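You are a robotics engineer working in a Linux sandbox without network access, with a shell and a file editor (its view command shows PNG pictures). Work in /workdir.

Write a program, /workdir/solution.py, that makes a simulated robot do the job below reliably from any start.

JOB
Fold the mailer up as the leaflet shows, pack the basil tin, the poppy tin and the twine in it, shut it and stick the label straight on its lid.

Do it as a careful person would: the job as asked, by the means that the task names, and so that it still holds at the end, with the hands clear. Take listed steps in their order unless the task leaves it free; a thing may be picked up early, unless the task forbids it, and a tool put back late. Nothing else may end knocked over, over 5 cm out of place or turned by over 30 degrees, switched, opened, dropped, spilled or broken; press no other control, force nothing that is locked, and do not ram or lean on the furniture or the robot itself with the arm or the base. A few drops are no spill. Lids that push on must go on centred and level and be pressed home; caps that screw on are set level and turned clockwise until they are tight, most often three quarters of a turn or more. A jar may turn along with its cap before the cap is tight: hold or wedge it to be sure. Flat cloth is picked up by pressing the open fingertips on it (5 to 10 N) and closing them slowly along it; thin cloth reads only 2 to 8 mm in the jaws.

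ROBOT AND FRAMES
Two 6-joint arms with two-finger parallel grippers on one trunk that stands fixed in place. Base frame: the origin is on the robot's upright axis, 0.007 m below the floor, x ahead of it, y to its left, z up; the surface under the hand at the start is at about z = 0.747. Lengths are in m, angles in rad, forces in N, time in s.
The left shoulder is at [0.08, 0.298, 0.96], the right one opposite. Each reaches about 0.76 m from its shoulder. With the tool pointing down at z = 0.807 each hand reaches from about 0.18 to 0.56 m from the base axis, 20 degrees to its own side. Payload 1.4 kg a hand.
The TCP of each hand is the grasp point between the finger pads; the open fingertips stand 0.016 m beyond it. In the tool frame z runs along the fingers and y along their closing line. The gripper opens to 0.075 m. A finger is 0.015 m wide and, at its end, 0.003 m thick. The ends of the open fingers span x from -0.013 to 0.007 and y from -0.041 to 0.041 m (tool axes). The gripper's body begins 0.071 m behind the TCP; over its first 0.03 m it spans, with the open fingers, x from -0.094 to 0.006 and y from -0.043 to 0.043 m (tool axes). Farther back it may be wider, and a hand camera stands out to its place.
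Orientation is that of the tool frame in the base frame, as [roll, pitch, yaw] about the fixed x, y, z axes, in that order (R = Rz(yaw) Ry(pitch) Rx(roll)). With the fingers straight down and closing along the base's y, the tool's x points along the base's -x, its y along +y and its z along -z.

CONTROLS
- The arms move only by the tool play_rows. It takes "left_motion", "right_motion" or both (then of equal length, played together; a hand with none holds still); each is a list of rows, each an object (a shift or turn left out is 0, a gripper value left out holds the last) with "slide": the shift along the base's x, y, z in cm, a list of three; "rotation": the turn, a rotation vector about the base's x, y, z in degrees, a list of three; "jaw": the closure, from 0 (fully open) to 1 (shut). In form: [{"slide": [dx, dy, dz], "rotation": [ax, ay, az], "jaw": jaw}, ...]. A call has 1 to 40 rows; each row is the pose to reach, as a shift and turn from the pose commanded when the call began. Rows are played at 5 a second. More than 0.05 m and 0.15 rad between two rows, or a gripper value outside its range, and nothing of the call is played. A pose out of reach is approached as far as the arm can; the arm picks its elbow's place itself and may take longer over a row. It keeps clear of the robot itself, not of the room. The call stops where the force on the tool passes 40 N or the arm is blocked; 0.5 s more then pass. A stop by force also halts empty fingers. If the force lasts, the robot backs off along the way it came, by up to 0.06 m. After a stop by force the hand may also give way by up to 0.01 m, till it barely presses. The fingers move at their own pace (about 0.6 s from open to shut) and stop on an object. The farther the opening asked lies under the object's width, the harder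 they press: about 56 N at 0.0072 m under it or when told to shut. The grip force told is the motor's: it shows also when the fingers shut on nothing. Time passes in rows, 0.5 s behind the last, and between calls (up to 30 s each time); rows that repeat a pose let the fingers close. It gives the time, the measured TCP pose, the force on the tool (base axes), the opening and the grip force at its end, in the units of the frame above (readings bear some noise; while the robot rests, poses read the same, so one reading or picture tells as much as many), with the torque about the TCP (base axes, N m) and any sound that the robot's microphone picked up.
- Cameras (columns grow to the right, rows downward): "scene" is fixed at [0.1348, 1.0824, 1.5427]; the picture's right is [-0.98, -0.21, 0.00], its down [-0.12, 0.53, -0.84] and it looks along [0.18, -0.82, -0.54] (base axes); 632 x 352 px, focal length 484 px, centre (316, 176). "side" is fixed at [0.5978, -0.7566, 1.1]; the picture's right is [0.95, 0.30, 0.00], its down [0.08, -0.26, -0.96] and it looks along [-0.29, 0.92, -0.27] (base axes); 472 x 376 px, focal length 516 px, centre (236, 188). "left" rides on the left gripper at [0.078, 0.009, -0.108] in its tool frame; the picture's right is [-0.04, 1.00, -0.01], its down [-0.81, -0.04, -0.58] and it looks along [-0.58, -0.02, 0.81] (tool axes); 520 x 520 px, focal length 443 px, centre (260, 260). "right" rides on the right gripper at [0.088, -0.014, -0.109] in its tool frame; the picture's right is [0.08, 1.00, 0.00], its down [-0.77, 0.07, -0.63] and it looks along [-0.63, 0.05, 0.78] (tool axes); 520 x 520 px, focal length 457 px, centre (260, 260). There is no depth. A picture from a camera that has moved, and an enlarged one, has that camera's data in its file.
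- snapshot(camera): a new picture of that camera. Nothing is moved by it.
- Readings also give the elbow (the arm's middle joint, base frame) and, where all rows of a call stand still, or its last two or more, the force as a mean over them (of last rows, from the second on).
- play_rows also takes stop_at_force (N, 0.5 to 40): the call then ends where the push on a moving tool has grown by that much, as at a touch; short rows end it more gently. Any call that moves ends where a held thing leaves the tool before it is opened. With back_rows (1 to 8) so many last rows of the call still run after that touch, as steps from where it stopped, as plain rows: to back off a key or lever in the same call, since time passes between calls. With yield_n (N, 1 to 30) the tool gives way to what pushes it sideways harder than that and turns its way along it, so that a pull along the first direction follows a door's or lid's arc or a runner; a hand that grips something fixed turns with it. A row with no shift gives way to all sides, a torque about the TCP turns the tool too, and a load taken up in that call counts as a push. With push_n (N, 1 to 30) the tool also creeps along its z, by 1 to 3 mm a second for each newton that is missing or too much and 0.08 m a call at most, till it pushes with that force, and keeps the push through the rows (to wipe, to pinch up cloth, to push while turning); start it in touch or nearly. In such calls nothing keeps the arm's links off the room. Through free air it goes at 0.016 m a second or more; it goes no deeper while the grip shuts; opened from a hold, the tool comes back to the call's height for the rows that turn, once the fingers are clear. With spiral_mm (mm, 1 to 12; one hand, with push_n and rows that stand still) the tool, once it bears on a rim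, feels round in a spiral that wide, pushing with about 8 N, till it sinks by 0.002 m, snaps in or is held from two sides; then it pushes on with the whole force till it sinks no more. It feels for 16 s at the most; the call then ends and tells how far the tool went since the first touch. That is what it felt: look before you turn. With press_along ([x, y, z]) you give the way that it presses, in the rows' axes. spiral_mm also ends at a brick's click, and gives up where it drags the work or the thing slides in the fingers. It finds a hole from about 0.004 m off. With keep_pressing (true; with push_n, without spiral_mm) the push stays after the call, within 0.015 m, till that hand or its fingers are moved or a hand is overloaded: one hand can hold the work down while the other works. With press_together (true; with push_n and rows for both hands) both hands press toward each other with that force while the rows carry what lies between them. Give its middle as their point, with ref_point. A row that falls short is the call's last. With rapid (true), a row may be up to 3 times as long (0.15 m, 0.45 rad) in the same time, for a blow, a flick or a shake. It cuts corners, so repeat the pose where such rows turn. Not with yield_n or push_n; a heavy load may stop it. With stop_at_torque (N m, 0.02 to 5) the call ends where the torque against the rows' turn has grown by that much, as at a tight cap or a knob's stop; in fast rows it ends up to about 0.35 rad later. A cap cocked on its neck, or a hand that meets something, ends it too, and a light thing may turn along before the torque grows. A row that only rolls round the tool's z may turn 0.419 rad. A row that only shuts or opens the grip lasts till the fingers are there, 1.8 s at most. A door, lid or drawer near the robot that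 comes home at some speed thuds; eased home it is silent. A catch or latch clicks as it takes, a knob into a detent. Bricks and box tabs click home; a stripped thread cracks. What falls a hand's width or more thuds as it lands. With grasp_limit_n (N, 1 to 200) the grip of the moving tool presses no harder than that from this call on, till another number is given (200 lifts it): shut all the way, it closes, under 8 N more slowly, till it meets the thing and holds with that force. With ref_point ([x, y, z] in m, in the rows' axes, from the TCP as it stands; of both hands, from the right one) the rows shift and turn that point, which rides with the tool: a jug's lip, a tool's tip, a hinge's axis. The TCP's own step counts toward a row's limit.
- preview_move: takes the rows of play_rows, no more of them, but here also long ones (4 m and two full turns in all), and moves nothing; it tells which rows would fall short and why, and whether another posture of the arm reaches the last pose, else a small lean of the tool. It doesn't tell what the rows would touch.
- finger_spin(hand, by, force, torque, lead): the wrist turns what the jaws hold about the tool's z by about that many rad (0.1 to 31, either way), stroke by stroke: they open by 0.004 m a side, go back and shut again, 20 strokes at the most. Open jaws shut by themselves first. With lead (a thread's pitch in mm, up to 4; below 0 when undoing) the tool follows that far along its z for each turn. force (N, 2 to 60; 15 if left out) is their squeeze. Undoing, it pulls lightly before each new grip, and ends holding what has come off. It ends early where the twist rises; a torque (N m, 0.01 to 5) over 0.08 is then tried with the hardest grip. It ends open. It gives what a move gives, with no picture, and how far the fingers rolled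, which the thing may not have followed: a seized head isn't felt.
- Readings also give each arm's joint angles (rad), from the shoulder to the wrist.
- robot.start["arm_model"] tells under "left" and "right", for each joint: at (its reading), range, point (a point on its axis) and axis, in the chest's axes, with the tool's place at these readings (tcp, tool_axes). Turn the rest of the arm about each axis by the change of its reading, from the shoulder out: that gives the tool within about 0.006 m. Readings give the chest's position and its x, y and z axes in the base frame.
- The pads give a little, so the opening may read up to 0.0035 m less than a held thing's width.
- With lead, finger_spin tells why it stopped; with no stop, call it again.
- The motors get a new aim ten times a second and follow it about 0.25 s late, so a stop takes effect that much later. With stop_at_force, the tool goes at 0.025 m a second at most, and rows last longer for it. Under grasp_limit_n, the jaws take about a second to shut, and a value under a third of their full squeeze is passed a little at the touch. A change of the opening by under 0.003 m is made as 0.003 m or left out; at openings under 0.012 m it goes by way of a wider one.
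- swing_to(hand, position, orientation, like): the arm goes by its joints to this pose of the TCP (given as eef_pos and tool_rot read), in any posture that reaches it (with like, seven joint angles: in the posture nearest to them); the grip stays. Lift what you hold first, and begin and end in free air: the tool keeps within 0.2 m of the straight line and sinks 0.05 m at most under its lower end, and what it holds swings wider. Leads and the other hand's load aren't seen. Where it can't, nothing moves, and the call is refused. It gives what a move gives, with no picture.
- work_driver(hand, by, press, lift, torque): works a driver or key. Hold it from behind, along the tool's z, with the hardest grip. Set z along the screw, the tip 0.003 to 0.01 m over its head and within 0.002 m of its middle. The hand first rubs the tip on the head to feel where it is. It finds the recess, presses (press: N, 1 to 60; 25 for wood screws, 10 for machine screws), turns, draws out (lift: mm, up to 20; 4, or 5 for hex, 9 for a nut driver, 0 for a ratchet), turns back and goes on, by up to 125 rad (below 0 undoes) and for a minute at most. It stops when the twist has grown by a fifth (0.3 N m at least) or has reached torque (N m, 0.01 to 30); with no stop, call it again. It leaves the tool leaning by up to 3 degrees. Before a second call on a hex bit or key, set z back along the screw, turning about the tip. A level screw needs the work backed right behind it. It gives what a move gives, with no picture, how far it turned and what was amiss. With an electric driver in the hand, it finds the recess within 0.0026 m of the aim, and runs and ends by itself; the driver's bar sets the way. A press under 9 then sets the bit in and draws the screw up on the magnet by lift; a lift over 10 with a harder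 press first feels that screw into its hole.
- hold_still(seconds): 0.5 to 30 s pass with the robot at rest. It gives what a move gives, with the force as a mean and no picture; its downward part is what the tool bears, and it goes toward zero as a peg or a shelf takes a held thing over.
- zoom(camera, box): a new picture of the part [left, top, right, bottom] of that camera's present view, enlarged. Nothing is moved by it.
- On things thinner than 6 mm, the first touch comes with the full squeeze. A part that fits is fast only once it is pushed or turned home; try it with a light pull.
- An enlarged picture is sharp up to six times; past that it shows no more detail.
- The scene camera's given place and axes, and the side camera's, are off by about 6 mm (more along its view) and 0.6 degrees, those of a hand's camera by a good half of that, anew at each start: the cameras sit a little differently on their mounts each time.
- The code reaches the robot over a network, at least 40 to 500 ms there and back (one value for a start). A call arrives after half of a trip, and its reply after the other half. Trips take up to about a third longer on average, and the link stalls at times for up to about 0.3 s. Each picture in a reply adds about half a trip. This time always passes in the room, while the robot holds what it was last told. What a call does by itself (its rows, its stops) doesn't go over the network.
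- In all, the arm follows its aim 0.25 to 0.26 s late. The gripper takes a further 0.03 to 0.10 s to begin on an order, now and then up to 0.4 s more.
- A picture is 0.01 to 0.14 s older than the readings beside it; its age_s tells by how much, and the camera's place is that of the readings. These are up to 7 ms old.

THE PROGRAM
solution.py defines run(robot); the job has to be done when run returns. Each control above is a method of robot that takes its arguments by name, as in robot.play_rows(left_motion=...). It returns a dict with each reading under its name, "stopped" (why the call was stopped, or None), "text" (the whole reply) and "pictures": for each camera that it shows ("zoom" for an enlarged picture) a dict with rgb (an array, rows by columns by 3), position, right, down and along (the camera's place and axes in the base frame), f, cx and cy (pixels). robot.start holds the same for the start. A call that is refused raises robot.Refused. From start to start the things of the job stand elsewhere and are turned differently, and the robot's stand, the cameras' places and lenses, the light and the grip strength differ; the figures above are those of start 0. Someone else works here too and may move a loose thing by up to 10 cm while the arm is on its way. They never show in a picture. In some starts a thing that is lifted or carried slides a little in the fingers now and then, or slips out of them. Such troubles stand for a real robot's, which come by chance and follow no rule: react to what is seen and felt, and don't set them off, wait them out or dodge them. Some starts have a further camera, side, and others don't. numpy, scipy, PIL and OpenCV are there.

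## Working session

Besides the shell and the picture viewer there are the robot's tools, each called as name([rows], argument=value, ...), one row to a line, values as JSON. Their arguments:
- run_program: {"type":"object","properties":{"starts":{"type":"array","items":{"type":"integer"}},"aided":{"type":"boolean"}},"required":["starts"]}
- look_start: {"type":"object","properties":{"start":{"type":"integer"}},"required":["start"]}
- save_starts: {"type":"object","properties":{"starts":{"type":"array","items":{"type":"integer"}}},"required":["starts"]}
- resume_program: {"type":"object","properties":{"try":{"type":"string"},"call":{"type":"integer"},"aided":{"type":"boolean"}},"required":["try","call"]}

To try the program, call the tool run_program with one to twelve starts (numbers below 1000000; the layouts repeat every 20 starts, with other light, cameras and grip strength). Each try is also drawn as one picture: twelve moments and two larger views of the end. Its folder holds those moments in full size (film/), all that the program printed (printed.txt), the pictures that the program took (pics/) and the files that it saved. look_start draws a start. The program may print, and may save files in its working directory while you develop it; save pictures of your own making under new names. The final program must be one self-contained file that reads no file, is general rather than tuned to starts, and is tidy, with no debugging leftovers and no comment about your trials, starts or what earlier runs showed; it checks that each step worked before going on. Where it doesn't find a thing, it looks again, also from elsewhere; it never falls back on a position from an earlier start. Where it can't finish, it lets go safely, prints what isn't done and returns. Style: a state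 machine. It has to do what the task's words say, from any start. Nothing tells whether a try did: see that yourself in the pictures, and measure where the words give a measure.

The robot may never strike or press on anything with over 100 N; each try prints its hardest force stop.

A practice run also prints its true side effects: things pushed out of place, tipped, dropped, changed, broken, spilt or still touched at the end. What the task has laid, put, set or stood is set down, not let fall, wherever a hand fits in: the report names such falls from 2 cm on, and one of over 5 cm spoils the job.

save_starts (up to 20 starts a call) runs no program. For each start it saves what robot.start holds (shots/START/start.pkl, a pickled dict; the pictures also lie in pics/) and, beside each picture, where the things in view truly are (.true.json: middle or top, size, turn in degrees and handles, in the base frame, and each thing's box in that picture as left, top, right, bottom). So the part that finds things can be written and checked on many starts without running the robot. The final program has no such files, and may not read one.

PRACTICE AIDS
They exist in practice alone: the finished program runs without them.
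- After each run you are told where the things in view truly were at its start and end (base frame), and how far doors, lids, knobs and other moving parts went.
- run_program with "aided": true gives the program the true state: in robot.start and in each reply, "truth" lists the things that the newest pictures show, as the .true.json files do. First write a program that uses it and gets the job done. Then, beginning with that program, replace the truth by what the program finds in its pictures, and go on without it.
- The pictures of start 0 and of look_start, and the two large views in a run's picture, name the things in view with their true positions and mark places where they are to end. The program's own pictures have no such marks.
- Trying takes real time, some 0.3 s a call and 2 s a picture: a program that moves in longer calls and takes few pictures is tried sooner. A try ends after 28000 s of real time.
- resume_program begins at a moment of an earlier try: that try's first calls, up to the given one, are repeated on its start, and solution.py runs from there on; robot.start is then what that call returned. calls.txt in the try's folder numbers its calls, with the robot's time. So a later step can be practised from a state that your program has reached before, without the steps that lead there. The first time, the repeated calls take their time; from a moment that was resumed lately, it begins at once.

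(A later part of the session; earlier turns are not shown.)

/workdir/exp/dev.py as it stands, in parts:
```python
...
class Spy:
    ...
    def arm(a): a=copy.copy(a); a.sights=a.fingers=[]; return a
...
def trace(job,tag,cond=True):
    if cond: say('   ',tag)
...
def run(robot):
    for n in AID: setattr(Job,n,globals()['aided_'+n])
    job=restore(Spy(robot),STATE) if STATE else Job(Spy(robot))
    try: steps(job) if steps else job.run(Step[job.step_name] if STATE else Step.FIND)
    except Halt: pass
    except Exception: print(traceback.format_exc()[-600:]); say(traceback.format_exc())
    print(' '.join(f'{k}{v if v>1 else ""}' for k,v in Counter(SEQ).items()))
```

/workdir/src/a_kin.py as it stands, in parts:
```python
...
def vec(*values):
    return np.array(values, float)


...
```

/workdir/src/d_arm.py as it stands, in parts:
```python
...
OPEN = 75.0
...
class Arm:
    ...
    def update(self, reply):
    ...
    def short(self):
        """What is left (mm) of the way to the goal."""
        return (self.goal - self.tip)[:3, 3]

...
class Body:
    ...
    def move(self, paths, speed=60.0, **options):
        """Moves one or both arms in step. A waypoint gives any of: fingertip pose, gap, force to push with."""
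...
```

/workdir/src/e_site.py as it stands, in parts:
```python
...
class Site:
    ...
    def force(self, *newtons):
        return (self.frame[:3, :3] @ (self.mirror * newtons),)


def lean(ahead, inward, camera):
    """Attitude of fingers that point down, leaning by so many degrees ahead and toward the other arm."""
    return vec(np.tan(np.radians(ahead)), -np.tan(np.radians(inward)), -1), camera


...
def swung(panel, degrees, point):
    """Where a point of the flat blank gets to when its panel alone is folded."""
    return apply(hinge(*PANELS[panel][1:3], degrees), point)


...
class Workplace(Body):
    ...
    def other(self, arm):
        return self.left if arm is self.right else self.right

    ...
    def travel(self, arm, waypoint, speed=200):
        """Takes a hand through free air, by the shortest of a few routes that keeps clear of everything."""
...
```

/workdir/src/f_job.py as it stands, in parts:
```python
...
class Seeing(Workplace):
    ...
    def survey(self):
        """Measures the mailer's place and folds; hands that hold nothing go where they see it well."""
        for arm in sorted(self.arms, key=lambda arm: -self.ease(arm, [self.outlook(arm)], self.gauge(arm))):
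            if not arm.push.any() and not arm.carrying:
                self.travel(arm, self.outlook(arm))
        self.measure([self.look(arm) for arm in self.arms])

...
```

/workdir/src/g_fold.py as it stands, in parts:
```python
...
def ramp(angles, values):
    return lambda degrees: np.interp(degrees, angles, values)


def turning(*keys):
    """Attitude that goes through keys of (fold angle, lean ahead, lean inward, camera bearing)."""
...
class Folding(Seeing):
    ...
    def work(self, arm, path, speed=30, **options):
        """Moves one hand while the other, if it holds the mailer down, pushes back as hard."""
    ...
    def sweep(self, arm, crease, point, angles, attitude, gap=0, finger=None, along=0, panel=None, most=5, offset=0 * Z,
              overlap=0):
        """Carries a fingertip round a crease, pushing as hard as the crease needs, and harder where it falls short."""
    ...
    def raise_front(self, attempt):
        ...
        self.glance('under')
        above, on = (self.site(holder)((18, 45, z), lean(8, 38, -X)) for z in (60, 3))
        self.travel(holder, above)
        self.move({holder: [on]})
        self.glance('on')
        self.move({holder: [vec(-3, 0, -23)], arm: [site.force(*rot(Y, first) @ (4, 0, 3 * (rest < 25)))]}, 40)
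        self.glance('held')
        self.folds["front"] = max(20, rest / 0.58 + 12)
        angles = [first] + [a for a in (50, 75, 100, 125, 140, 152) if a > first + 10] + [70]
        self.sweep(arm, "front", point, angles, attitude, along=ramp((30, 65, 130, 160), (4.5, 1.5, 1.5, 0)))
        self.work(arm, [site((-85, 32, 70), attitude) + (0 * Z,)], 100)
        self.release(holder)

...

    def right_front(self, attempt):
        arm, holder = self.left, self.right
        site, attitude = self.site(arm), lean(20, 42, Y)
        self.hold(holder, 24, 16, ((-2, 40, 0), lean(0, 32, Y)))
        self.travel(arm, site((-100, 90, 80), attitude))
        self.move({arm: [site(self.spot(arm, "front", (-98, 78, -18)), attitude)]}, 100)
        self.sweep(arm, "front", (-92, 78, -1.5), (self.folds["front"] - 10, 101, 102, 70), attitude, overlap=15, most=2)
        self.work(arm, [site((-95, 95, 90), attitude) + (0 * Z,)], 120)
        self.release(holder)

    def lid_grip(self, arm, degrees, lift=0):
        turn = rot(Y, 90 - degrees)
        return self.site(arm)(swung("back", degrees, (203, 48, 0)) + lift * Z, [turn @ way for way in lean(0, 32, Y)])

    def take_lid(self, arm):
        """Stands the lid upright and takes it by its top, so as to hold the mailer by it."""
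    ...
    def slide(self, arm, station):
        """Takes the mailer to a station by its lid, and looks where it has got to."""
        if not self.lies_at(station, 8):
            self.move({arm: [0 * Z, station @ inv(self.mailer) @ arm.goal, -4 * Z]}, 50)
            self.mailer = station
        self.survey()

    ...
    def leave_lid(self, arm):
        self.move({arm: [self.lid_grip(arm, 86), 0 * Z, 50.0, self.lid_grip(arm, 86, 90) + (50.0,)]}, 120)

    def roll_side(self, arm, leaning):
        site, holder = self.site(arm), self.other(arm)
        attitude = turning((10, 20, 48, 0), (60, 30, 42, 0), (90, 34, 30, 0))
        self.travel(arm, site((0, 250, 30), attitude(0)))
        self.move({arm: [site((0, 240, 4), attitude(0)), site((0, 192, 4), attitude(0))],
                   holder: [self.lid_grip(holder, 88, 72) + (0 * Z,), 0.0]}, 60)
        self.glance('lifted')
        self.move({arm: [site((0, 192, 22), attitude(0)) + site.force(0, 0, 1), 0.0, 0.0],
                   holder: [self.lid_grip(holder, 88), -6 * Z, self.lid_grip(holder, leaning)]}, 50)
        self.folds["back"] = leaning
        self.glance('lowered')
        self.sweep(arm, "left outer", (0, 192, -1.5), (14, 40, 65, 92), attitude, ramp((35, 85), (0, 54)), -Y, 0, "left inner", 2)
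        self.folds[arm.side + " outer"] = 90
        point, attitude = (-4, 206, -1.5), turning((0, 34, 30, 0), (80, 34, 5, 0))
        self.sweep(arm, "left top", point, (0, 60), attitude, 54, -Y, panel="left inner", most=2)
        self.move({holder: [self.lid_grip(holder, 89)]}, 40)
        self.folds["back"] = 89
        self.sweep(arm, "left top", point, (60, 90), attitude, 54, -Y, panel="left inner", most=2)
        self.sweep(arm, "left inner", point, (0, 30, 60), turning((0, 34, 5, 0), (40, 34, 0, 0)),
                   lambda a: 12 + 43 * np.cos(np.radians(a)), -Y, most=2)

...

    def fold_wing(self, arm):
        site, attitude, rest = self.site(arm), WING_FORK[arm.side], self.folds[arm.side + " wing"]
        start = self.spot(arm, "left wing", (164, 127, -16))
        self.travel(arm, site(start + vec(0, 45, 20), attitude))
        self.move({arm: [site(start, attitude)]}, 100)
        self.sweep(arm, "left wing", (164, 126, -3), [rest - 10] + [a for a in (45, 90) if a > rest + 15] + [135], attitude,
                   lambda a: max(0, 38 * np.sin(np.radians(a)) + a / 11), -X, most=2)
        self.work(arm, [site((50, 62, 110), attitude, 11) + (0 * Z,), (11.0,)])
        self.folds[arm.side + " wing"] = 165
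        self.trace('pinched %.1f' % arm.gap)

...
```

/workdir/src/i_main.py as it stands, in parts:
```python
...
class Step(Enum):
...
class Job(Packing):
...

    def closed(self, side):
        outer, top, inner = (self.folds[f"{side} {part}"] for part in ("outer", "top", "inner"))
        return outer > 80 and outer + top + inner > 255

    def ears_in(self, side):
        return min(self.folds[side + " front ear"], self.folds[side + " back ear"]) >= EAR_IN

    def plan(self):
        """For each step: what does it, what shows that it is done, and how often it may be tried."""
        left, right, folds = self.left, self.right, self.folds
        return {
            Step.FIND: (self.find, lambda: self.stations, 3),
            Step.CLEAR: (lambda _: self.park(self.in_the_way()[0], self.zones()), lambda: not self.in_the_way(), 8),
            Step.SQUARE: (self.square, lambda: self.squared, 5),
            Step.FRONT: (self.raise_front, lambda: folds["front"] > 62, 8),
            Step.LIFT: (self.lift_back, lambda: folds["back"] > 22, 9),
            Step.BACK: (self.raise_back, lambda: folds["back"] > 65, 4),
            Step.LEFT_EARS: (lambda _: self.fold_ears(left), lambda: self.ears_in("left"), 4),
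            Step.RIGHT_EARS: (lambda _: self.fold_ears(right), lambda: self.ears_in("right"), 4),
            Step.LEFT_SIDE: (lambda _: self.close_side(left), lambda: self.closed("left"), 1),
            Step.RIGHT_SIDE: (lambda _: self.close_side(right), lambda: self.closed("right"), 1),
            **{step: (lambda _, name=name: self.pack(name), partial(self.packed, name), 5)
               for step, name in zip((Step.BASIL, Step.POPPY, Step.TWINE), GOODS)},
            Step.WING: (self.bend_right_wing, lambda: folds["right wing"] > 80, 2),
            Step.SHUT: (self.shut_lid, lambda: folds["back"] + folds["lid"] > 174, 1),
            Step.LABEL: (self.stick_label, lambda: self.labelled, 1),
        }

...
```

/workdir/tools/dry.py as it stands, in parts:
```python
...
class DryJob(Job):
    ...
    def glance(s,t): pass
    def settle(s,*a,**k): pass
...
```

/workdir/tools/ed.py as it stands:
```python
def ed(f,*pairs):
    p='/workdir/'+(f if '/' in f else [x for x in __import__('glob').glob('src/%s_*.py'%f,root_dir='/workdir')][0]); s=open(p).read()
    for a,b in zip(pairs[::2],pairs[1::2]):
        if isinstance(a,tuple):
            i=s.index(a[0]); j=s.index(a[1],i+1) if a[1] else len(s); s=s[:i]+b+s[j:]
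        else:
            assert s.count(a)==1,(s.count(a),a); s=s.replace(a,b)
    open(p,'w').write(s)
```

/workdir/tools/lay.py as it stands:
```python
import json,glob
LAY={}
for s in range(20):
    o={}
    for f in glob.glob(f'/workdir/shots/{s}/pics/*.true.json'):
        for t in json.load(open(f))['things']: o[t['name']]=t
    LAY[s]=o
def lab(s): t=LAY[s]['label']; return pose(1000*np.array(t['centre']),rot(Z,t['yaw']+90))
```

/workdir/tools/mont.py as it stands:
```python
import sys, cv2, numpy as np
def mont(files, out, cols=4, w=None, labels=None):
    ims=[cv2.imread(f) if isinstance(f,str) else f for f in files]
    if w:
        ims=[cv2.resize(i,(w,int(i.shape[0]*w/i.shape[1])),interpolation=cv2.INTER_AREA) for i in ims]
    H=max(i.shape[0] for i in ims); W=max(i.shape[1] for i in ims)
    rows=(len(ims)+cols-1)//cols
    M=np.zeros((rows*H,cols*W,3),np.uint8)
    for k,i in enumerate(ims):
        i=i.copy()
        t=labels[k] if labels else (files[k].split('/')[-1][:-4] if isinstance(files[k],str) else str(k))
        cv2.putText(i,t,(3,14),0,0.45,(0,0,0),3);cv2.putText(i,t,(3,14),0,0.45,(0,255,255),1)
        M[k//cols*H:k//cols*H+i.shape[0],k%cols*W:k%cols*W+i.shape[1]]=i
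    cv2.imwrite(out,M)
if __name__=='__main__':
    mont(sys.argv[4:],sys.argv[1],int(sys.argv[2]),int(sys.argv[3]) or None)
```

resume_program(try="068_start11", call=154, aided=true)

```text
start 11: the program ran to its end; ended at 512 s after 69 calls; force stops 0; side effects: none; picture: runs/069_start11/film.png
truly, at the start (base frame, m): mailer middle [0.361, -0.058, 0.743], turned -74.0 degrees; basil tin middle [0.692, 0.145, 0.751], turned -6.0 degrees; mailer inside top [0.365, -0.057, 0.744], turned -74.0 degrees; poppy tin middle [0.63, 0.215, 0.751], turned 133.0 degrees; twine middle [0.678, 0.315, 0.751], turned 63.0 degrees; label middle [0.569, -0.436, 0.816], turned -69.0 degrees; mailer right outer wall middle [0.398, -0.184, 0.743], turned to -0.0 degrees (shut 90.0, open 0.0); mailer right front ear middle [0.319, -0.2, 0.743], turned to -0.0 degrees (shut 90.0, open 0.0); mailer right wall top middle [0.406, -0.214, 0.743], turned to 0.0 degrees (shut 90.0, open 0.0); mailer right inner wall middle [0.415, -0.243, 0.743], turned to 0.0 degrees (shut 90.0, open 0.0); mailer front wall middle [0.283, -0.081, 0.743], turned to -0.0 degrees (shut 90.0, open 0.0); mailer right back ear middle [0.472, -0.154, 0.743], turned to 0.0 degrees (shut 90.0, open 0.0); mailer back wall middle [0.439, -0.035, 0.743], turned to -0.0 degrees (shut 90.0, open 0.0); mailer right lid wing middle [0.548, -0.12, 0.743], turned to 0.0 degrees (shut 90.0, open 0.0); mailer lid middle [0.516, -0.013, 0.743], turned to -0.0 degrees (shut 90.0, open 0.0); mailer left front ear middle [0.249, 0.037, 0.743], turned to -0.0 degrees (shut 90.0, open 0.0)
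truly, at the end (base frame, m): mailer middle [0.386, -0.009, 0.743], turned -87.0 degrees; basil tin middle [0.692, 0.145, 0.751], turned -6.0 degrees; mailer inside top [0.39, -0.009, 0.744], turned -87.0 degrees; poppy tin middle [0.444, 0.314, 0.751], turned 134.0 degrees; twine middle [0.678, 0.315, 0.751], turned 63.0 degrees; label middle [0.569, -0.436, 0.816], turned -69.0 degrees; mailer left lid wing middle [0.446, 0.106, 0.851], turned to 20.2 degrees (shut 90.0, open 0.0); mailer right lid wing middle [0.466, -0.116, 0.849], turned to 0.1 degrees (shut 90.0, open 0.0); mailer right front ear middle [0.332, -0.136, 0.768], turned to -8.6 degrees (shut 90.0, open 0.0); mailer left front ear middle [0.317, 0.11, 0.768], turned to -8.6 degrees (shut 90.0, open 0.0); mailer tuck flap middle [0.472, -0.004, 0.924], turned to 0.1 degrees (shut 90.0, open 0.0); mailer left back ear middle [0.438, 0.118, 0.768], turned to -1.1 degrees (shut 90.0, open 0.0); mailer right wall top middle [0.396, -0.171, 0.743], turned to -0.3 degrees (shut 90.0, open 0.0); mailer right outer wall middle [0.394, -0.14, 0.743], turned to 0.0 degrees (shut 90.0, open 0.0); mailer right back ear middle [0.453, -0.129, 0.769], turned to -1.1 degrees (shut 90.0, open 0.0); mailer left wall top middle [0.377, 0.153, 0.743], turned to 0.1 degrees (shut 90.0, open 0.0)
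truly, parts that move: mailer right outer wall turns from 90 (shut) to 0 (open) degrees: -0 at the start, -0 to 3.9 on the way, 0 at the end; mailer right front ear turns from 90 (shut) to 0 (open) degrees: -0 at the start, -20.6 to -0 on the way, -8.6 at the end; mailer right wall top turns from 90 (shut) to 0 (open) degrees: 0 at the start, -0.3 to 2.8 on the way, -0.3 at the end; mailer right inner wall turns from 90 (shut) to 0 (open) degrees: 0 at the start, 0 to 2.8 on the way, 0.3 at the end; mailer front wall turns from 90 (shut) to 0 (open) degrees: -0 at the start, -0 to 144.3 on the way, 80.8 at the end; mailer right back ear turns from 90 (shut) to 0 (open) degrees: 0 at the start, -6.7 to 0.7 on the way, -1.1 at the end; mailer back wall turns from 90 (shut) to 0 (open) degrees: -0 at the start, -0 to 86.7 on the way, 79.1 at the end; mailer right lid wing turns from 90 (shut) to 0 (open) degrees: 0 at the start, 0 to 0.1 on the way, 0.1 at the end
FRONT BACK RIGHT_EARS
```

```bash
cd /workdir && cat runs/069_start11/trace.txt | cut -c1-200; ./last 5 300
```

```text
FRONT #0 call 154 t 0
    dragged [array([-7.,  2., -2.]), array([-10.,   1.,  -6.])]
  survey [164] d [0 0 0] 1.4  B=31
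  rocked [170] d [14  0  3] 0.0 tilt[32] LW=20
  under [172] d [14  0  3] 0.0 tilt[32] 
  on [175] d [ 7 -2  8] 1.4 tilt[9] F=2
  held [177] d [ 5 -2  0] 1.2  F=24
  front 50 [179] d [ 5 -2  0] 1.2  F=47
  front 75 [181] d [ 5 -2  0] 1.3  F=66
  front 100 [183] d [ 5 -2  0] 1.2  F=78
  front 125 [185] d [ 5 -2  0] 1.3  F=122
  front 140 [187] d [ 5 -2  0] 1.3  F=138 LFE=-6 RFE=-6
  front 152 [189] d [ 5 -2  0] 1.3  F=144 LFE=-21 RFE=-21
  front 70 [191] d [ 5 -2  0] 1.3  F=81 RFE=-9 LFE=-9
    front 50:5.2/-2 75:4.8/2 100:5.0/9 125:7.2/0 140:9.9/1 152:11.1/5 70:0.0/-4
  survey [198] d [ 5 -2  0] 1.3  
BACK #0 call 198 t 454
  back 60 [204] d [ 0 -5 17] -0.3 tilt[9] RI=2 RT=3 LW=26 RO=4 B=48
  back 90 [206] d [-1 -5 16] -0.1 tilt[8] LW=20 RO=2 B=87
  back 115 [208] d [-1 -1 13] 0.5 tilt[7] 
  back 132 [210] d [-2  0  0] 0.7  RI=0 RT=-0 RO=0 L=3 B=135
  back 142 [212] d [-2  0  0] 0.7  LBE=-4 RBE=-5 B=138
  back 143 [214] d [-2  0  0] 0.7  LBE=-7 RBE=-7
  back 75 [216] d [-2  0  0] 0.7  LBE=-1 L=1 RBE=-1 B=79
    back 60:2.0/0 90:2.4/4 115:3.1/2 132:3.6/-8 142:3.3/-1 143:3.2/-1 75:0.0/-1
  survey [223] d [-2  0  0] 0.7  
RIGHT_EARS #0 call 223 t 510
```

View /workdir/v/a.png

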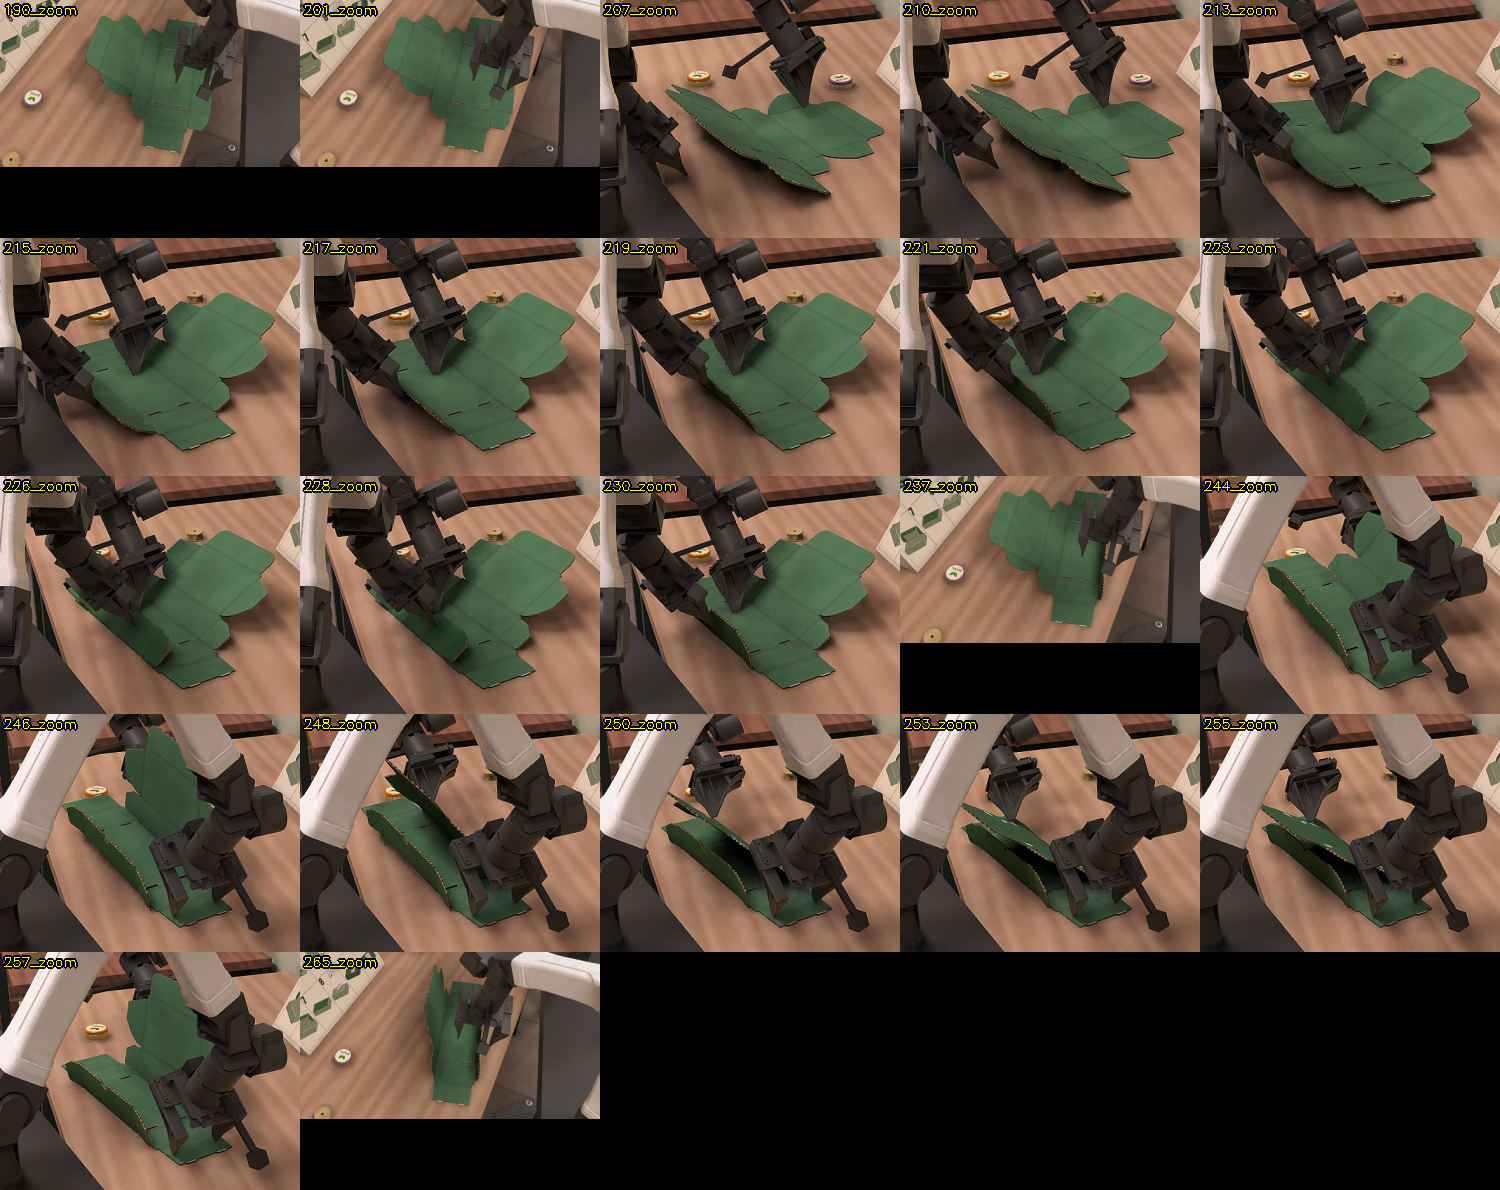

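```bash
cd /workdir && ./mk "STATE='/workdir/runs/069_start11/state_223_RIGHT_EARS.pkl'; GLANCE='gripped|down|lifted|low$|flap 105|lid '; VIEW=['side',(10,0,60),360]; TRIES=dict.fromkeys(Step.__members__,3)"; sed -n 221,224p runs/069_start11/calls.txt
```

```text
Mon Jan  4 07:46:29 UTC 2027
221 510.5 s snapshot
222 511.1 s snapshot
223 511.8 s zoom
```

resume_program(try="069_start11", call=223, aided=true)

```text
start 11: the program ran to its end; ended at 785 s after 110 calls; force stops 0; side effects: none; picture: runs/070_start11/film.png
truly, at the start (base frame, m): mailer middle [0.361, -0.058, 0.743], turned -74.0 degrees; basil tin middle [0.692, 0.145, 0.751], turned -6.0 degrees; mailer inside top [0.365, -0.057, 0.744], turned -74.0 degrees; poppy tin middle [0.63, 0.215, 0.751], turned 133.0 degrees; twine middle [0.678, 0.315, 0.751], turned 63.0 degrees; label middle [0.569, -0.436, 0.816], turned -69.0 degrees; mailer right outer wall middle [0.398, -0.184, 0.743], turned to -0.0 degrees (shut 90.0, open 0.0); mailer right front ear middle [0.319, -0.2, 0.743], turned to -0.0 degrees (shut 90.0, open 0.0); mailer right wall top middle [0.406, -0.214, 0.743], turned to 0.0 degrees (shut 90.0, open 0.0); mailer right inner wall middle [0.415, -0.243, 0.743], turned to 0.0 degrees (shut 90.0, open 0.0); mailer front wall middle [0.283, -0.081, 0.743], turned to -0.0 degrees (shut 90.0, open 0.0); mailer right back ear middle [0.472, -0.154, 0.743], turned to 0.0 degrees (shut 90.0, open 0.0); mailer back wall middle [0.439, -0.035, 0.743], turned to -0.0 degrees (shut 90.0, open 0.0); mailer right lid wing middle [0.548, -0.12, 0.743], turned to 0.0 degrees (shut 90.0, open 0.0); mailer lid middle [0.516, -0.013, 0.743], turned to -0.0 degrees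 (shut 90.0, open 0.0); mailer left front ear middle [0.249, 0.037, 0.743], turned to -0.0 degrees (shut 90.0, open 0.0)
truly, at the end (base frame, m): mailer middle [0.325, 0.072, 0.743], turned -101.0 degrees; basil tin middle [0.692, 0.145, 0.751], turned -6.0 degrees; mailer inside top [0.329, 0.071, 0.744], turned -101.0 degrees; poppy tin middle [0.444, 0.314, 0.751], turned 134.0 degrees; twine middle [0.678, 0.315, 0.751], turned 63.0 degrees; label middle [0.569, -0.436, 0.816], turned -69.0 degrees; mailer left wall top middle [0.352, 0.207, 0.789], turned to 29.4 degrees (shut 90.0, open 0.0); mailer left inner wall middle [0.348, 0.184, 0.804], turned to 73.6 degrees (shut 90.0, open 0.0); mailer left front ear middle [0.31, 0.18, 0.773], turned to 82.8 degrees (shut 90.0, open 0.0); mailer left lid wing middle [0.412, 0.167, 0.851], turned to 20.0 degrees (shut 90.0, open 0.0); mailer left outer wall middle [0.349, 0.19, 0.765], turned to 51.4 degrees (shut 90.0, open 0.0); mailer left back ear middle [0.381, 0.166, 0.773], turned to 80.9 degrees (shut 90.0, open 0.0); mailer right inner wall middle [0.287, -0.115, 0.756], turned to 1.2 degrees (shut 90.0, open 0.0); mailer right lid wing middle [0.374, -0.052, 0.85], turned to 0.1 degrees (shut 90.0, open 0.0); mailer right wall top middle [0.293, -0.086, 0.751], turned to 1.1 degrees (shut 90.0, open 0.0); mailer front wall middle [0.267, 0.084, 0.77], turned to 79.6 degrees (shut 90.0, open 0.0)
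truly, parts that move: mailer right outer wall turns from 90 (shut) to 0 (open) degrees: -0 at the start, -0 to 7.9 on the way, 7.9 at the end; mailer right front ear turns from 90 (shut) to 0 (open) degrees: -0 at the start, -20.6 to 146.8 on the way, 79.4 at the end; mailer right wall top turns from 90 (shut) to 0 (open) degrees: 0 at the start, -0.3 to 2.8 on the way, 1.1 at the end; mailer right inner wall turns from 90 (shut) to 0 (open) degrees: 0 at the start, 0 to 2.8 on the way, 1.2 at the end; mailer front wall turns from 90 (shut) to 0 (open) degrees: -0 at the start, -0 to 144.3 on the way, 79.6 at the end; mailer right back ear turns from 90 (shut) to 0 (open) degrees: 0 at the start, -6.7 to 147.8 on the way, 80.4 at the end; mailer back wall turns from 90 (shut) to 0 (open) degrees: -0 at the start, -0 to 87.8 on the way, 79.4 at the end; mailer right lid wing turns from 90 (shut) to 0 (open) degrees: 0 at the start, 0 to 0.1 on the way, 0.1 at the end
Not done: closing the left side; closing the right side; packing the basil tin; packing the poppy tin; packing the twine; folding the lid's right wing in; shutting the lid; sticking the label on
RIGHT_EARS LEFT_EARS LEFT_SIDE
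```

```bash
cd /workdir; cat runs/070_start11/trace.txt | cut -c1-200
```

```text
RIGHT_EARS #0 call 223 t 0
    left travel spare 2 ends 86 -0
    right back ear 60:0.6/1 110:0.8/-1 150:0.6/-0 151:0.6/0 70:0.0/-0
    right front ear 60:0.6/7 110:1.8/-5 150:0.8/-1 151:0.5/-1 70:0.0/1
  survey [247] d [0 0 0] -0.1  RFE=80 RBE=81 F=76 B=71
LEFT_EARS #0 call 247 t 574
    left back ear 60:0.6/0 110:0.7/0 150:0.7/-1 151:0.5/1 70:0.0/-1
    left front ear 60:0.6/10 110:1.9/-3 150:1.1/-2 151:0.8/-1 70:0.0/-1
  survey [271] d [0 0 0] 0.0  LFE=83 LBE=81
LEFT_SIDE #0 call 271 t 638
    back 90:0.4/-1
    lid gap 2.5
  survey [284] d [-2  1  0] -1.0  B=88
  lifted [287] d [-9 -5 60] -1.6 tilt[17] L=-0 B=71
    left outer 40:1.2/-2 65:0.8/-0 92:0.8/-1
    left top 60:2.2/-1
    left top 90:2.2/-1
  [296] ['stopped in row 3 (left hand): the held thing left the tool; the commanded pose is now the measured one']
    left inner 30:2.6/-0 60:2.5/7
  low [301] d [-1 -3  0] -1.3  LO=89 LI=109 LFE=89 LT=42 LBE=89 L=4 B=84
    pinched 12.1 [5. 2. 0.]
  survey [323] d [-64  49  75] -6.6 tilt[22] Fl=7 LI=74 LT=29 L=10 LO=53 LFE=83 LBE=81
  survey [329] d [ 4 29  0] -3.9  Fl=3 LO=51 F=79
```

```bash
cd /workdir && ls runs/070_start11/pics | grep png | tail -22 | tr '\n' ' '; sed -n 296,323p runs/070_start11/calls.txt | tr '\n' ';'; python3 tools/mont.py v/a.png 3 480 $(ls runs/070_start11/pics/*.png | tail -8 | head -6)
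```

```text
266_zoom.png 290_left.png 291_right.png 292_zoom.png 316_left.png 317_right.png 318_zoom.png 330_left.png 331_right.png 332_zoom.png 335_zoom.png 350_zoom.png 371_left.png 372_right.png 373_zoom.png 377_left.png 378_right.png 380_zoom.png 296 702.2 s play_rows;297 703.4 s swing_to;298 704.5 s swing_to;299 705.9 s play_rows;300 708.3 s play_rows;301 708.8 s zoom;302 712.2 s play_rows;303 718.3 s play_rows;304 719.7 s play_rows;305 721.0 s play_rows;306 723.3 s play_rows;307 724.8 s play_rows;308 730.2 s play_rows;309 731.4 s play_rows;310 733.2 s play_rows;311 734.8 s play_rows;312 736.3 s play_rows;313 741.7 s play_rows;314 742.9 s play_rows;315 744.4 s play_rows;316 746.0 s play_rows;317 747.8 s play_rows;318 753.1 s play_rows;319 754.5 s play_rows;320 756.4 s play_rows;321 756.9 s snapshot;322 757.6 s snapshot;323 758.2 s zoom;
```

View /workdir/v/a.png

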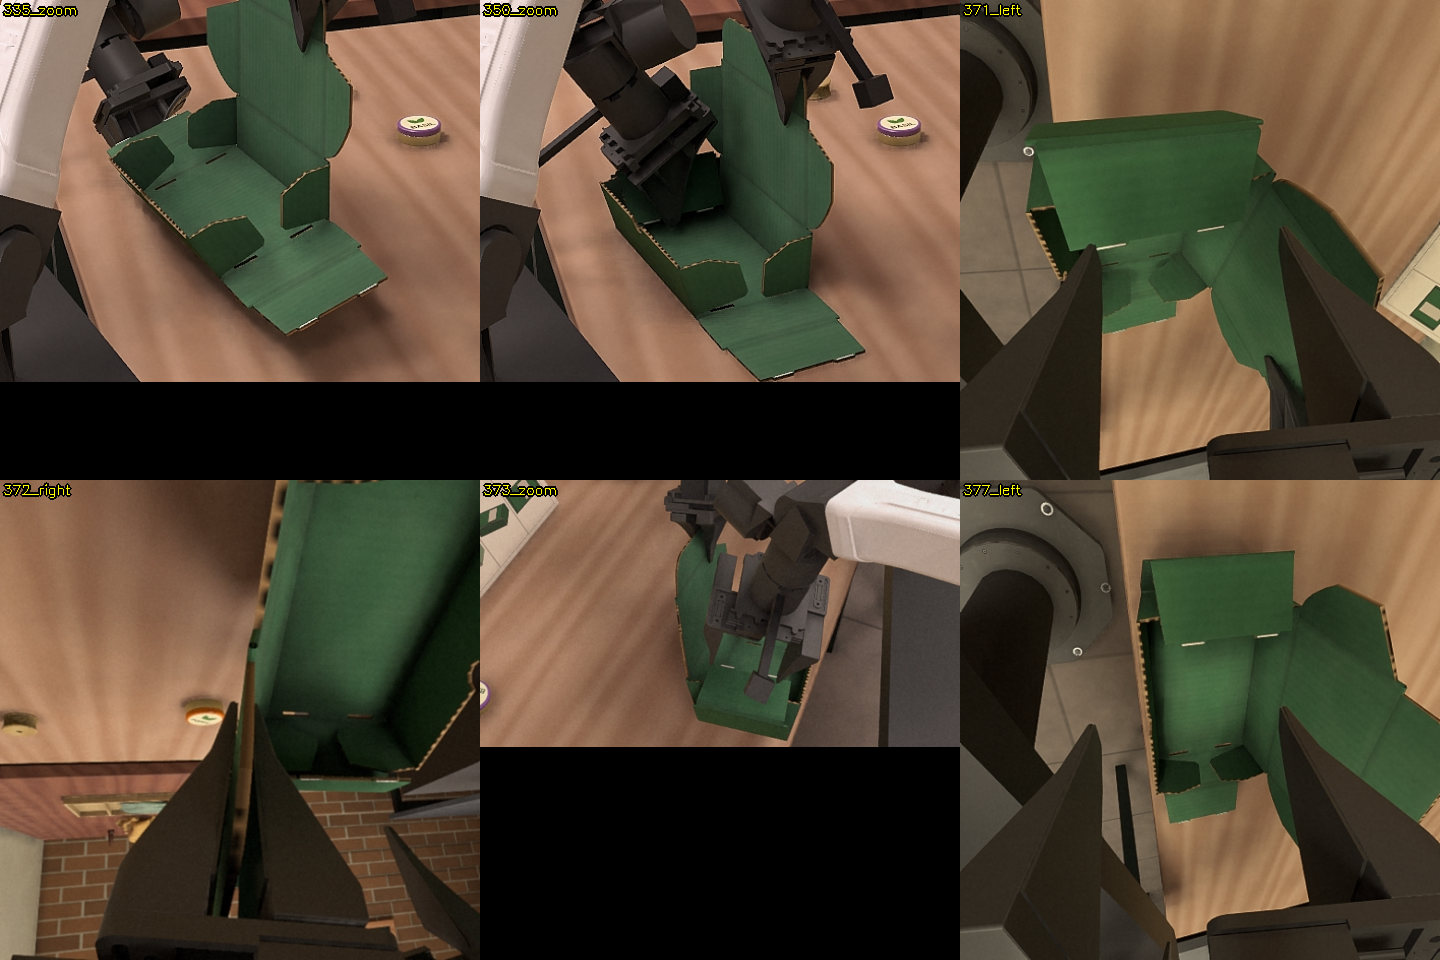

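```bash
cd /workdir && grep -l click runs/*/printed.txt runs/*/trace.txt | tr '\n' ' '; for r in $(grep -l click runs/*/printed.txt | tail -4); do echo "== $r"; cut -c1-190 $r | tail -22; done
```

```text
runs/056_start11/printed.txt runs/059_start11/printed.txt runs/063_start11/printed.txt == runs/056_start11/printed.txt
a gap 19.5 grip 8.9 [269] d [ 0.  0. -0.] -0.1  RI=84 RT=82 B=85 | l[ 61  50 150]F[ 3 -2  5] r[  1 -98  21]F[-6 -1 16]
  [270] ['stopped in row 2 (right hand): the held thing left the tool; the commanded pose is now the measured one']
c gap 9.3 grip 3.3 [274] d [ 1.  1. -0.] -0.2  RI=102 RT=78 | l[ 60  50 151]F[ 3 -2  5] r[   1 -102   12]F[0 1 5]
e gap 38.7 grip 0.1 [280] d [ 1.  1. -0.] 0.0   | l[ 60  50 151]F[ 2 -2  6] r[  -4 -103   67]F[1 1 2]
SAVED caught call 280 t 555.1
pressed gap 38.4 grip 0.1 [282] d [ 1.  1. -0.] 0.0   | l[ 60  50 151]F[ 3 -2  4] r[  -3 -103   63]F[ 0  1 14]
pressed gap 38.1 grip 0.0 [284] d [ 1.  1. -0.] 0.2  RT=80 RI=99 | l[ 60  50 150]F[ 2 -1  4] r[  -7 -106   59]F[-1  1 24]
  [285] ['heard: click, click']
off gap 38.7 grip 0.1 [286] d [2. 1. 0.] -0.0 tilt[1] L=2 B=87 | l[ 59  50 150]F[ 3 -1  7] r[ -21 -130   91]F[ 1  2 -1]
survey [287] d [2. 1. 0.] -0.0 tilt[1]  | l[ 59  50 150]F[ 3 -1  7] r[ -21 -130   91]F[ 1  2 -1]
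SAVED side call 287 t 567.7

== runs/059_start11/printed.txt
  [320] ['stopped in row 4 (left hand): the held thing left the tool; the commanded pose is now the measured one']
  [325] ['heard: click, click']
survey [333] d [-1. -6. -1.] -0.5  LT=80 LI=99 | l[-17 153 104]F[ 3 -3  0] r[ 57 -49 146]F[2 0 4]
survey [336] d [8. 2. 0.] -0.3   |
survey [337] d [0. 0. 0.] 0.0   |
SAVED tray call 337 t 664.3
heard: click, click
== runs/063_start11/printed.txt
lid 20 [ 2.  5. -1.] [382] d [ 4. -7. -0.] -0.5  Fl=116 L=22 B=91 | l[ 25 178 141]F[-3 -2  1] r[  5 -23 130]F[ 4 -1  5]
lid 40 [2. 5. 0.] [384] d [ 6. -6. -0.] -0.8  L=42 | l[ 23 178 141]F[-3 -2  1] r[-19 -24 110]F[1 1 2]
lid 55 [-1.  4.  1.] [386] d [ 8. -5. -0.] -0.8  Fl=115 L=57 | l[ 21 177 141]F[-3 -3  0] r[-30 -24  91]F[0 0 3]
lid 70 [-4.  3. -2.] [388] d [10. -6. -0.] -0.8  L=68 | l[ 19 177 141]F[-3 -2  1] r[-36 -23  73]F[0 0 2]
lid 73 [-6.  2. -2.] [390] d [11. -4. -0.] -1.1  Fl=102 L=72 | l[ 16 175 141]F[-3 -2  1] r[-39 -24  73]F[1 1 0]
  [391] ['stopped in row 1 (right hand): the held thing left the tool; the commanded pose is now the measured one']
lid 78 [-5.  3.  4.] [395] d [ 5. -6. -0.] -2.1  Fl=96 L=83 RW=89 | l[ 19 178 140]F[-2 -1  0] r[-39 -23  68]F[-1 -1  2]
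lid 86 [-5.  7.  4.] [397] d [ -1. -10.   0.] -2.3  Fl=88 L=92 | l[ 24 182 140]F[-2 -2  0] r[-44 -24  55]F[-1 -4 14]
lid 90 [-6.  8.  1.] [399] d [ -1. -10.   0.] -2.3   | l[ 24 182 140]F[-1 -2  1] r[-44 -25  54]F[-3 -6 20]
lid 90 [-2. 13.  9.] [401] d [ -1. -10.   0.] -2.3   | l[ 24 182 140]F[-1 -1  1] r[-47 -30  46]F[-5 -6 27]
survey [405] d [-2. -8.  0.] -2.4   |
SAVED shut call 405 t 802.7
heard: click, click
```

```bash
cd /workdir && for r in 053 054 055 056 058 059; do echo "== $r"; cut -c1-150 runs/${r}_start11/printed.txt | grep -v SAVED | tail -14 | grep -E "I=|T=|gap|heard|inner|pinch"; done; ls -t exp | head -14 | tr '\n' ' '
```

```text
== 053
a gap 19.8 grip 4.5 [269] d [ 0. -0.  0.] -0.0  RI=87 RO=90 RT=80 RFE=90 RBE=90 L=4 RW=16 F=83 | l[ 61  50 150]F[ 3 -1  7] r[  1 -97  19]F[-2 -2 10]
c gap 18.6 grip 7.9 [271] d [ 0. -0.  0.] -0.1  RI=92 RO=90 RT=76 RFE=91 RBE=91 L=4 RW=16 F=83 | l[ 61  50 150]F[ 3 -1  6] r[  1 -98  18]F[-3 -4  8]
== 054
right_finger_gap: 0.0298
== 055
a gap 17.0 grip 24.1 [269] d [ 0. -0. -0.] 0.0  RI=91 RO=91 RT=77 RFE=91 B=85 | l[ 61  50 150]F[ 3 -1  5] r[  0 -98  23]F[-4 -7 12]
c gap 9.9 grip 0.8 [272] d [ 0.  0. -0.] -0.1  RFE=90 RI=109 RT=72 | l[ 61  50 151]F[-1  0  1] r[ -10 -103    9]F[ 3  1 -1]
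e gap 0.0 grip 38.7 [275] d [ 0.  0. -0.] -0.1  RI=107 | l[ 61  49 151]F[0 0 2] r[  2 -98  83]F[-2 -1  1]
pressed gap 0.0 grip 39.5 [277] d [ 0.  0. -0.] -0.1   | l[ 61  49 151]F[ 0 -2  0] r[ -11 -110   61]F[3 2 6]
off gap 0.0 grip 39.2 [279] d [ 0.  0. -0.] -0.0   | l[ 61  50 151]F[-1  1  1] r[ -12 -130  107]F[ 2  3 -1]
dict_keys(['stopped', 'text', 'time', 'left_eef_pos', 'left_tool_rot', 'left_ft_force', 'left_ft_torque', 'left_finger_gap', 'left_grip_force', 'left_
== 056
a gap 19.5 grip 8.9 [269] d [ 0.  0. -0.] -0.1  RI=84 RT=82 B=85 | l[ 61  50 150]F[ 3 -2  5] r[  1 -98  21]F[-6 -1 16]
c gap 9.3 grip 3.3 [274] d [ 1.  1. -0.] -0.2  RI=102 RT=78 | l[ 60  50 151]F[ 3 -2  5] r[   1 -102   12]F[0 1 5]
e gap 38.7 grip 0.1 [280] d [ 1.  1. -0.] 0.0   | l[ 60  50 151]F[ 2 -2  6] r[  -4 -103   67]F[1 1 2]
pressed gap 38.4 grip 0.1 [282] d [ 1.  1. -0.] 0.0   | l[ 60  50 151]F[ 3 -2  4] r[  -3 -103   63]F[ 0  1 14]
pressed gap 38.1 grip 0.0 [284] d [ 1.  1. -0.] 0.2  RT=80 RI=99 | l[ 60  50 150]F[ 2 -1  4] r[  -7 -106   59]F[-1  1 24]
  [285] ['heard: click, click']
off gap 38.7 grip 0.1 [286] d [2. 1. 0.] -0.0 tilt[1] L=2 B=87 | l[ 59  50 150]F[ 3 -1  7] r[ -21 -130   91]F[ 1  2 -1]
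== 058
LT 60 f2.2 short -1 [310] d [-4. -6.  1.] -0.0 tilt[1] LT=55 LI=13 LO=90 | l[-2 98 72]F[-3  4  2] r[ 63 -49 144]F[-4 -1  6]
LT 90 f2.2 short -4 [314] d [-5. -6. -1.] 0.0  LT=92 LI=11 | l[-3 94 52]F[1 1 4] r[ 59 -49 146]F[2 0 4]
LI 30 f2.6 short -1 [316] d [-4. -5. -1.] -0.0  LT=99 LI=27 | l[-1 91 36]F[-2  1  4] r[ 59 -50 146]F[1 0 5]
LI 60 f2.5 short -0 [318] d [-4. -5. -1.] -0.5  LI=56 | l[-1 97 22]F[0 0 3] r[ 59 -49 146]F[2 1 5]
pinched 9.3 [325] d [-2. -6.  0.] -0.7 tilt[1] LI=110 LT=70 | l[ -3 102   8]F[ 1 -4 -3] r[ 59 -50 145]F[4 2 5]
pinched 9.3 [327] d [-2. -6. -1.] -0.6  LI=100 LT=80 | l[ -3 102   6]F[-1 -2  8] r[ 58 -49 146]F[3 3 6]
== 059
  [325] ['heard: click, click']
survey [333] d [-1. -6. -1.] -0.5  LT=80 LI=99 | l[-17 153 104]F[ 3 -3  0] r[ 57 -49 146]F[2 0 4]
heard: click, click
e40.py dev.py 
```

```bash
cd /workdir && python3 - <<'E'
exec(open('tools/ed.py').read())
ed('g','(50, 75, 100, 125, 140, 152) if','(50, 75, 100, 125, 140, 152, 162, 163) if',
 'along=ramp((30, 65, 130, 160), (4.5, 1.5, 1.5, 0)))','along=ramp((30, 65, 130, 160), (4.5, 1.5, 1.5, 0)), most=9)',
 ('    def right_front','    def lid_grip'),'',
 ('    def roll_side','    def fold_wing'),'''    def stand_side(self, arm):
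        """Gets a finger under a flat side while the other hand lifts the mailer, and folds the side up and over."""
        site, holder = self.site(arm), self.other(arm)
        attitude = turning((10, 20, 48, 0), (60, 30, 42, 0), (90, 34, 30, 0))
        leaning = 78 if self.folds[holder.side + " outer"] < 45 else 87
        self.travel(arm, site((0, 250, 30), attitude(0)))
        self.move({arm: [site((0, 240, 4), attitude(0)), site((0, 192, 4), attitude(0))],
                   holder: [self.lid_grip(holder, 88, 72) + (0 * Z,), 0.0]}, 60)
        self.glance('lifted')
        self.move({arm: [site((0, 192, 22), attitude(0)) + site.force(0, 0, 1), 0.0, 0.0],
                   holder: [self.lid_grip(holder, 88), -6 * Z, self.lid_grip(holder, leaning)]}, 50)
        self.folds["back"] = leaning
        self.sweep(arm, "left outer", (0, 192, -1.5), (14, 40, 65, 92), attitude, ramp((35, 85), (0, 48)), -Y, 0, "left inner", 2)
        self.folds[arm.side + " outer"] = 90
        for angles in (0, 60), (60, 90):
            self.sweep(arm, "left top", lambda a: (-2, 196 + a / 22, -1.5), angles, turning((0, 34, 30, 0), (80, 34, 6, 0)), 48,
                       -Y, panel="left inner", most=2)
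            self.move({holder: [self.lid_grip(holder, 91)]}, 40)

    def catch_side(self, arm):
        """Stands a side that has sprung open upright again, with the outer finger."""
        site, holder, rest = self.site(arm), self.other(arm), self.folds[arm.side + " outer"]
        attitude, point = turning((50, 30, 48, 0), (90, 34, 32, 0)), vec(0, 146, -1.5)
        start = swung("left outer", rest - 14, point)
        self.move({holder: [self.lid_grip(holder, 91) + (-6 * Z,)]}, 40)
        self.travel(arm, site(start + vec(0, 35, 35), attitude(0), OPEN, Y))
        self.move({arm: [site(start, attitude(0), OPEN, Y)]})
        self.sweep(arm, "left outer", point, (rest - 10, 80, 92), attitude, ramp((60, 92), (OPEN, 55)), Y, most=2)
        self.work(arm, [site((0, 105, 45), lean(34, 16, -X), 46, Y) + site.force(0, -1, -1)])
        self.folds.update({arm.side + " outer": 90, arm.side + " top": 90, arm.side + " inner": 25})

    def tuck_side(self, arm):
        """Swings the inner wall down, pinches it to the outer one and draws it down so that its tabs catch."""
        site, attitude = self.site(arm), turning((0, 34, 6, 0), (40, 34, 0, 0))
        self.folds["back"] = 89
        self.sweep(arm, "left inner", lambda a: (-2, 200 + a / 25, -1.5), (0, 35, 70), attitude,
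                   lambda a: 12 + 36 * np.cos(np.radians(a)), -Y, -1, most=2)
        self.heard = ""
        self.move({arm: [site((0, 100, 15), attitude(90), 9.3) + (-2 * Z,), 9.3, 9.3]}, 30, grasp_limit_n=200)
        self.glance('pinched %.1f %s' % (arm.gap, arm.short().round()))
        self.move({arm: [site((0, 100, 7), attitude(90), 9.3) + (-10 * Z,), 9.3, 9.3]}, 30)
        self.folds.update({arm.side + " top": 80, arm.side + " inner": 99})
        self.trace('drawn %.1f %s' % (arm.gap, arm.short().round()))
        self.work(arm, [(30.0,), (0 * Z,), site((-20, 100, 85), attitude(90), 30)], 80)

    def closed(self, side):
        outer, top, inner = (self.folds[f"{side} {part}"] for part in ("outer", "top", "inner"))
        return outer > 80 and outer + top + inner > 255

    def press_tabs(self, arm):
        """Presses on the top of a side until both its tabs are heard to click."""
        site, upright = self.site(arm), lean(10, 15, Y)
        for y, press in (96, 20), (92, 24), (100, 24), (96, 28):
            self.travel(arm, site((0, y, 70), upright, 40))
            self.settle(arm)
            self.move({arm: [site((0, y, 60), upright, 40), -press * Z, 40.0, 40.0, 0 * Z, site((0, y, 72), upright, 40)]}, 60)
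            if self.heard.count("click") >= 2:
                return
        print(f"The {arm.side} tabs are pressed down, but were not heard to click.")

    def close_side(self, arm):
        holder = self.other(arm)
        self.take_lid(holder)
        self.slide(holder, self.stations[arm.side])
        (self.stand_side if self.folds[arm.side + " outer"] < 25 else self.catch_side)(arm)
        self.tuck_side(arm)
        self.survey()
        if self.closed(arm.side):
            self.press_tabs(arm)
            if arm is self.right:
                self.slide(holder, self.stations["left"])
        self.leave_lid(holder)

''')
ed('i',('    def closed','    def ears_in'),'','folds["front"] > 62','folds["front"] > 85')
E
cat > exp/e40.py <<'E'
def steps(job): job.run(Step.FRONT)
E
E=e40 ./mk "STATE='/workdir/runs/069_start11/state_198_BACK.pkl'; GLANCE='front 1[56]|top 90|inner|pinched|gripped|down|flap 105|lid '; VIEW=['side',(10,0,60),360]; TRIES=dict.fromkeys(Step.__members__,2)"; python3 tools/dry.py 11
```

```text
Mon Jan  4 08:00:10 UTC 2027
The left tabs are pressed down, but were not heard to click.
The right tabs are pressed down, but were not heard to click.
11 339,-15,0 392,-15,0 392,-15,0 p[455 310] t[455 310] LIFT2 TWINE2
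     RIGHT_EARS/sweep l:hands=-10 r:hands=-10 | LEFT_EARS/sweep l:hands=-10 r:hands=-10 | LABEL/stick_label l:hands=-20
```

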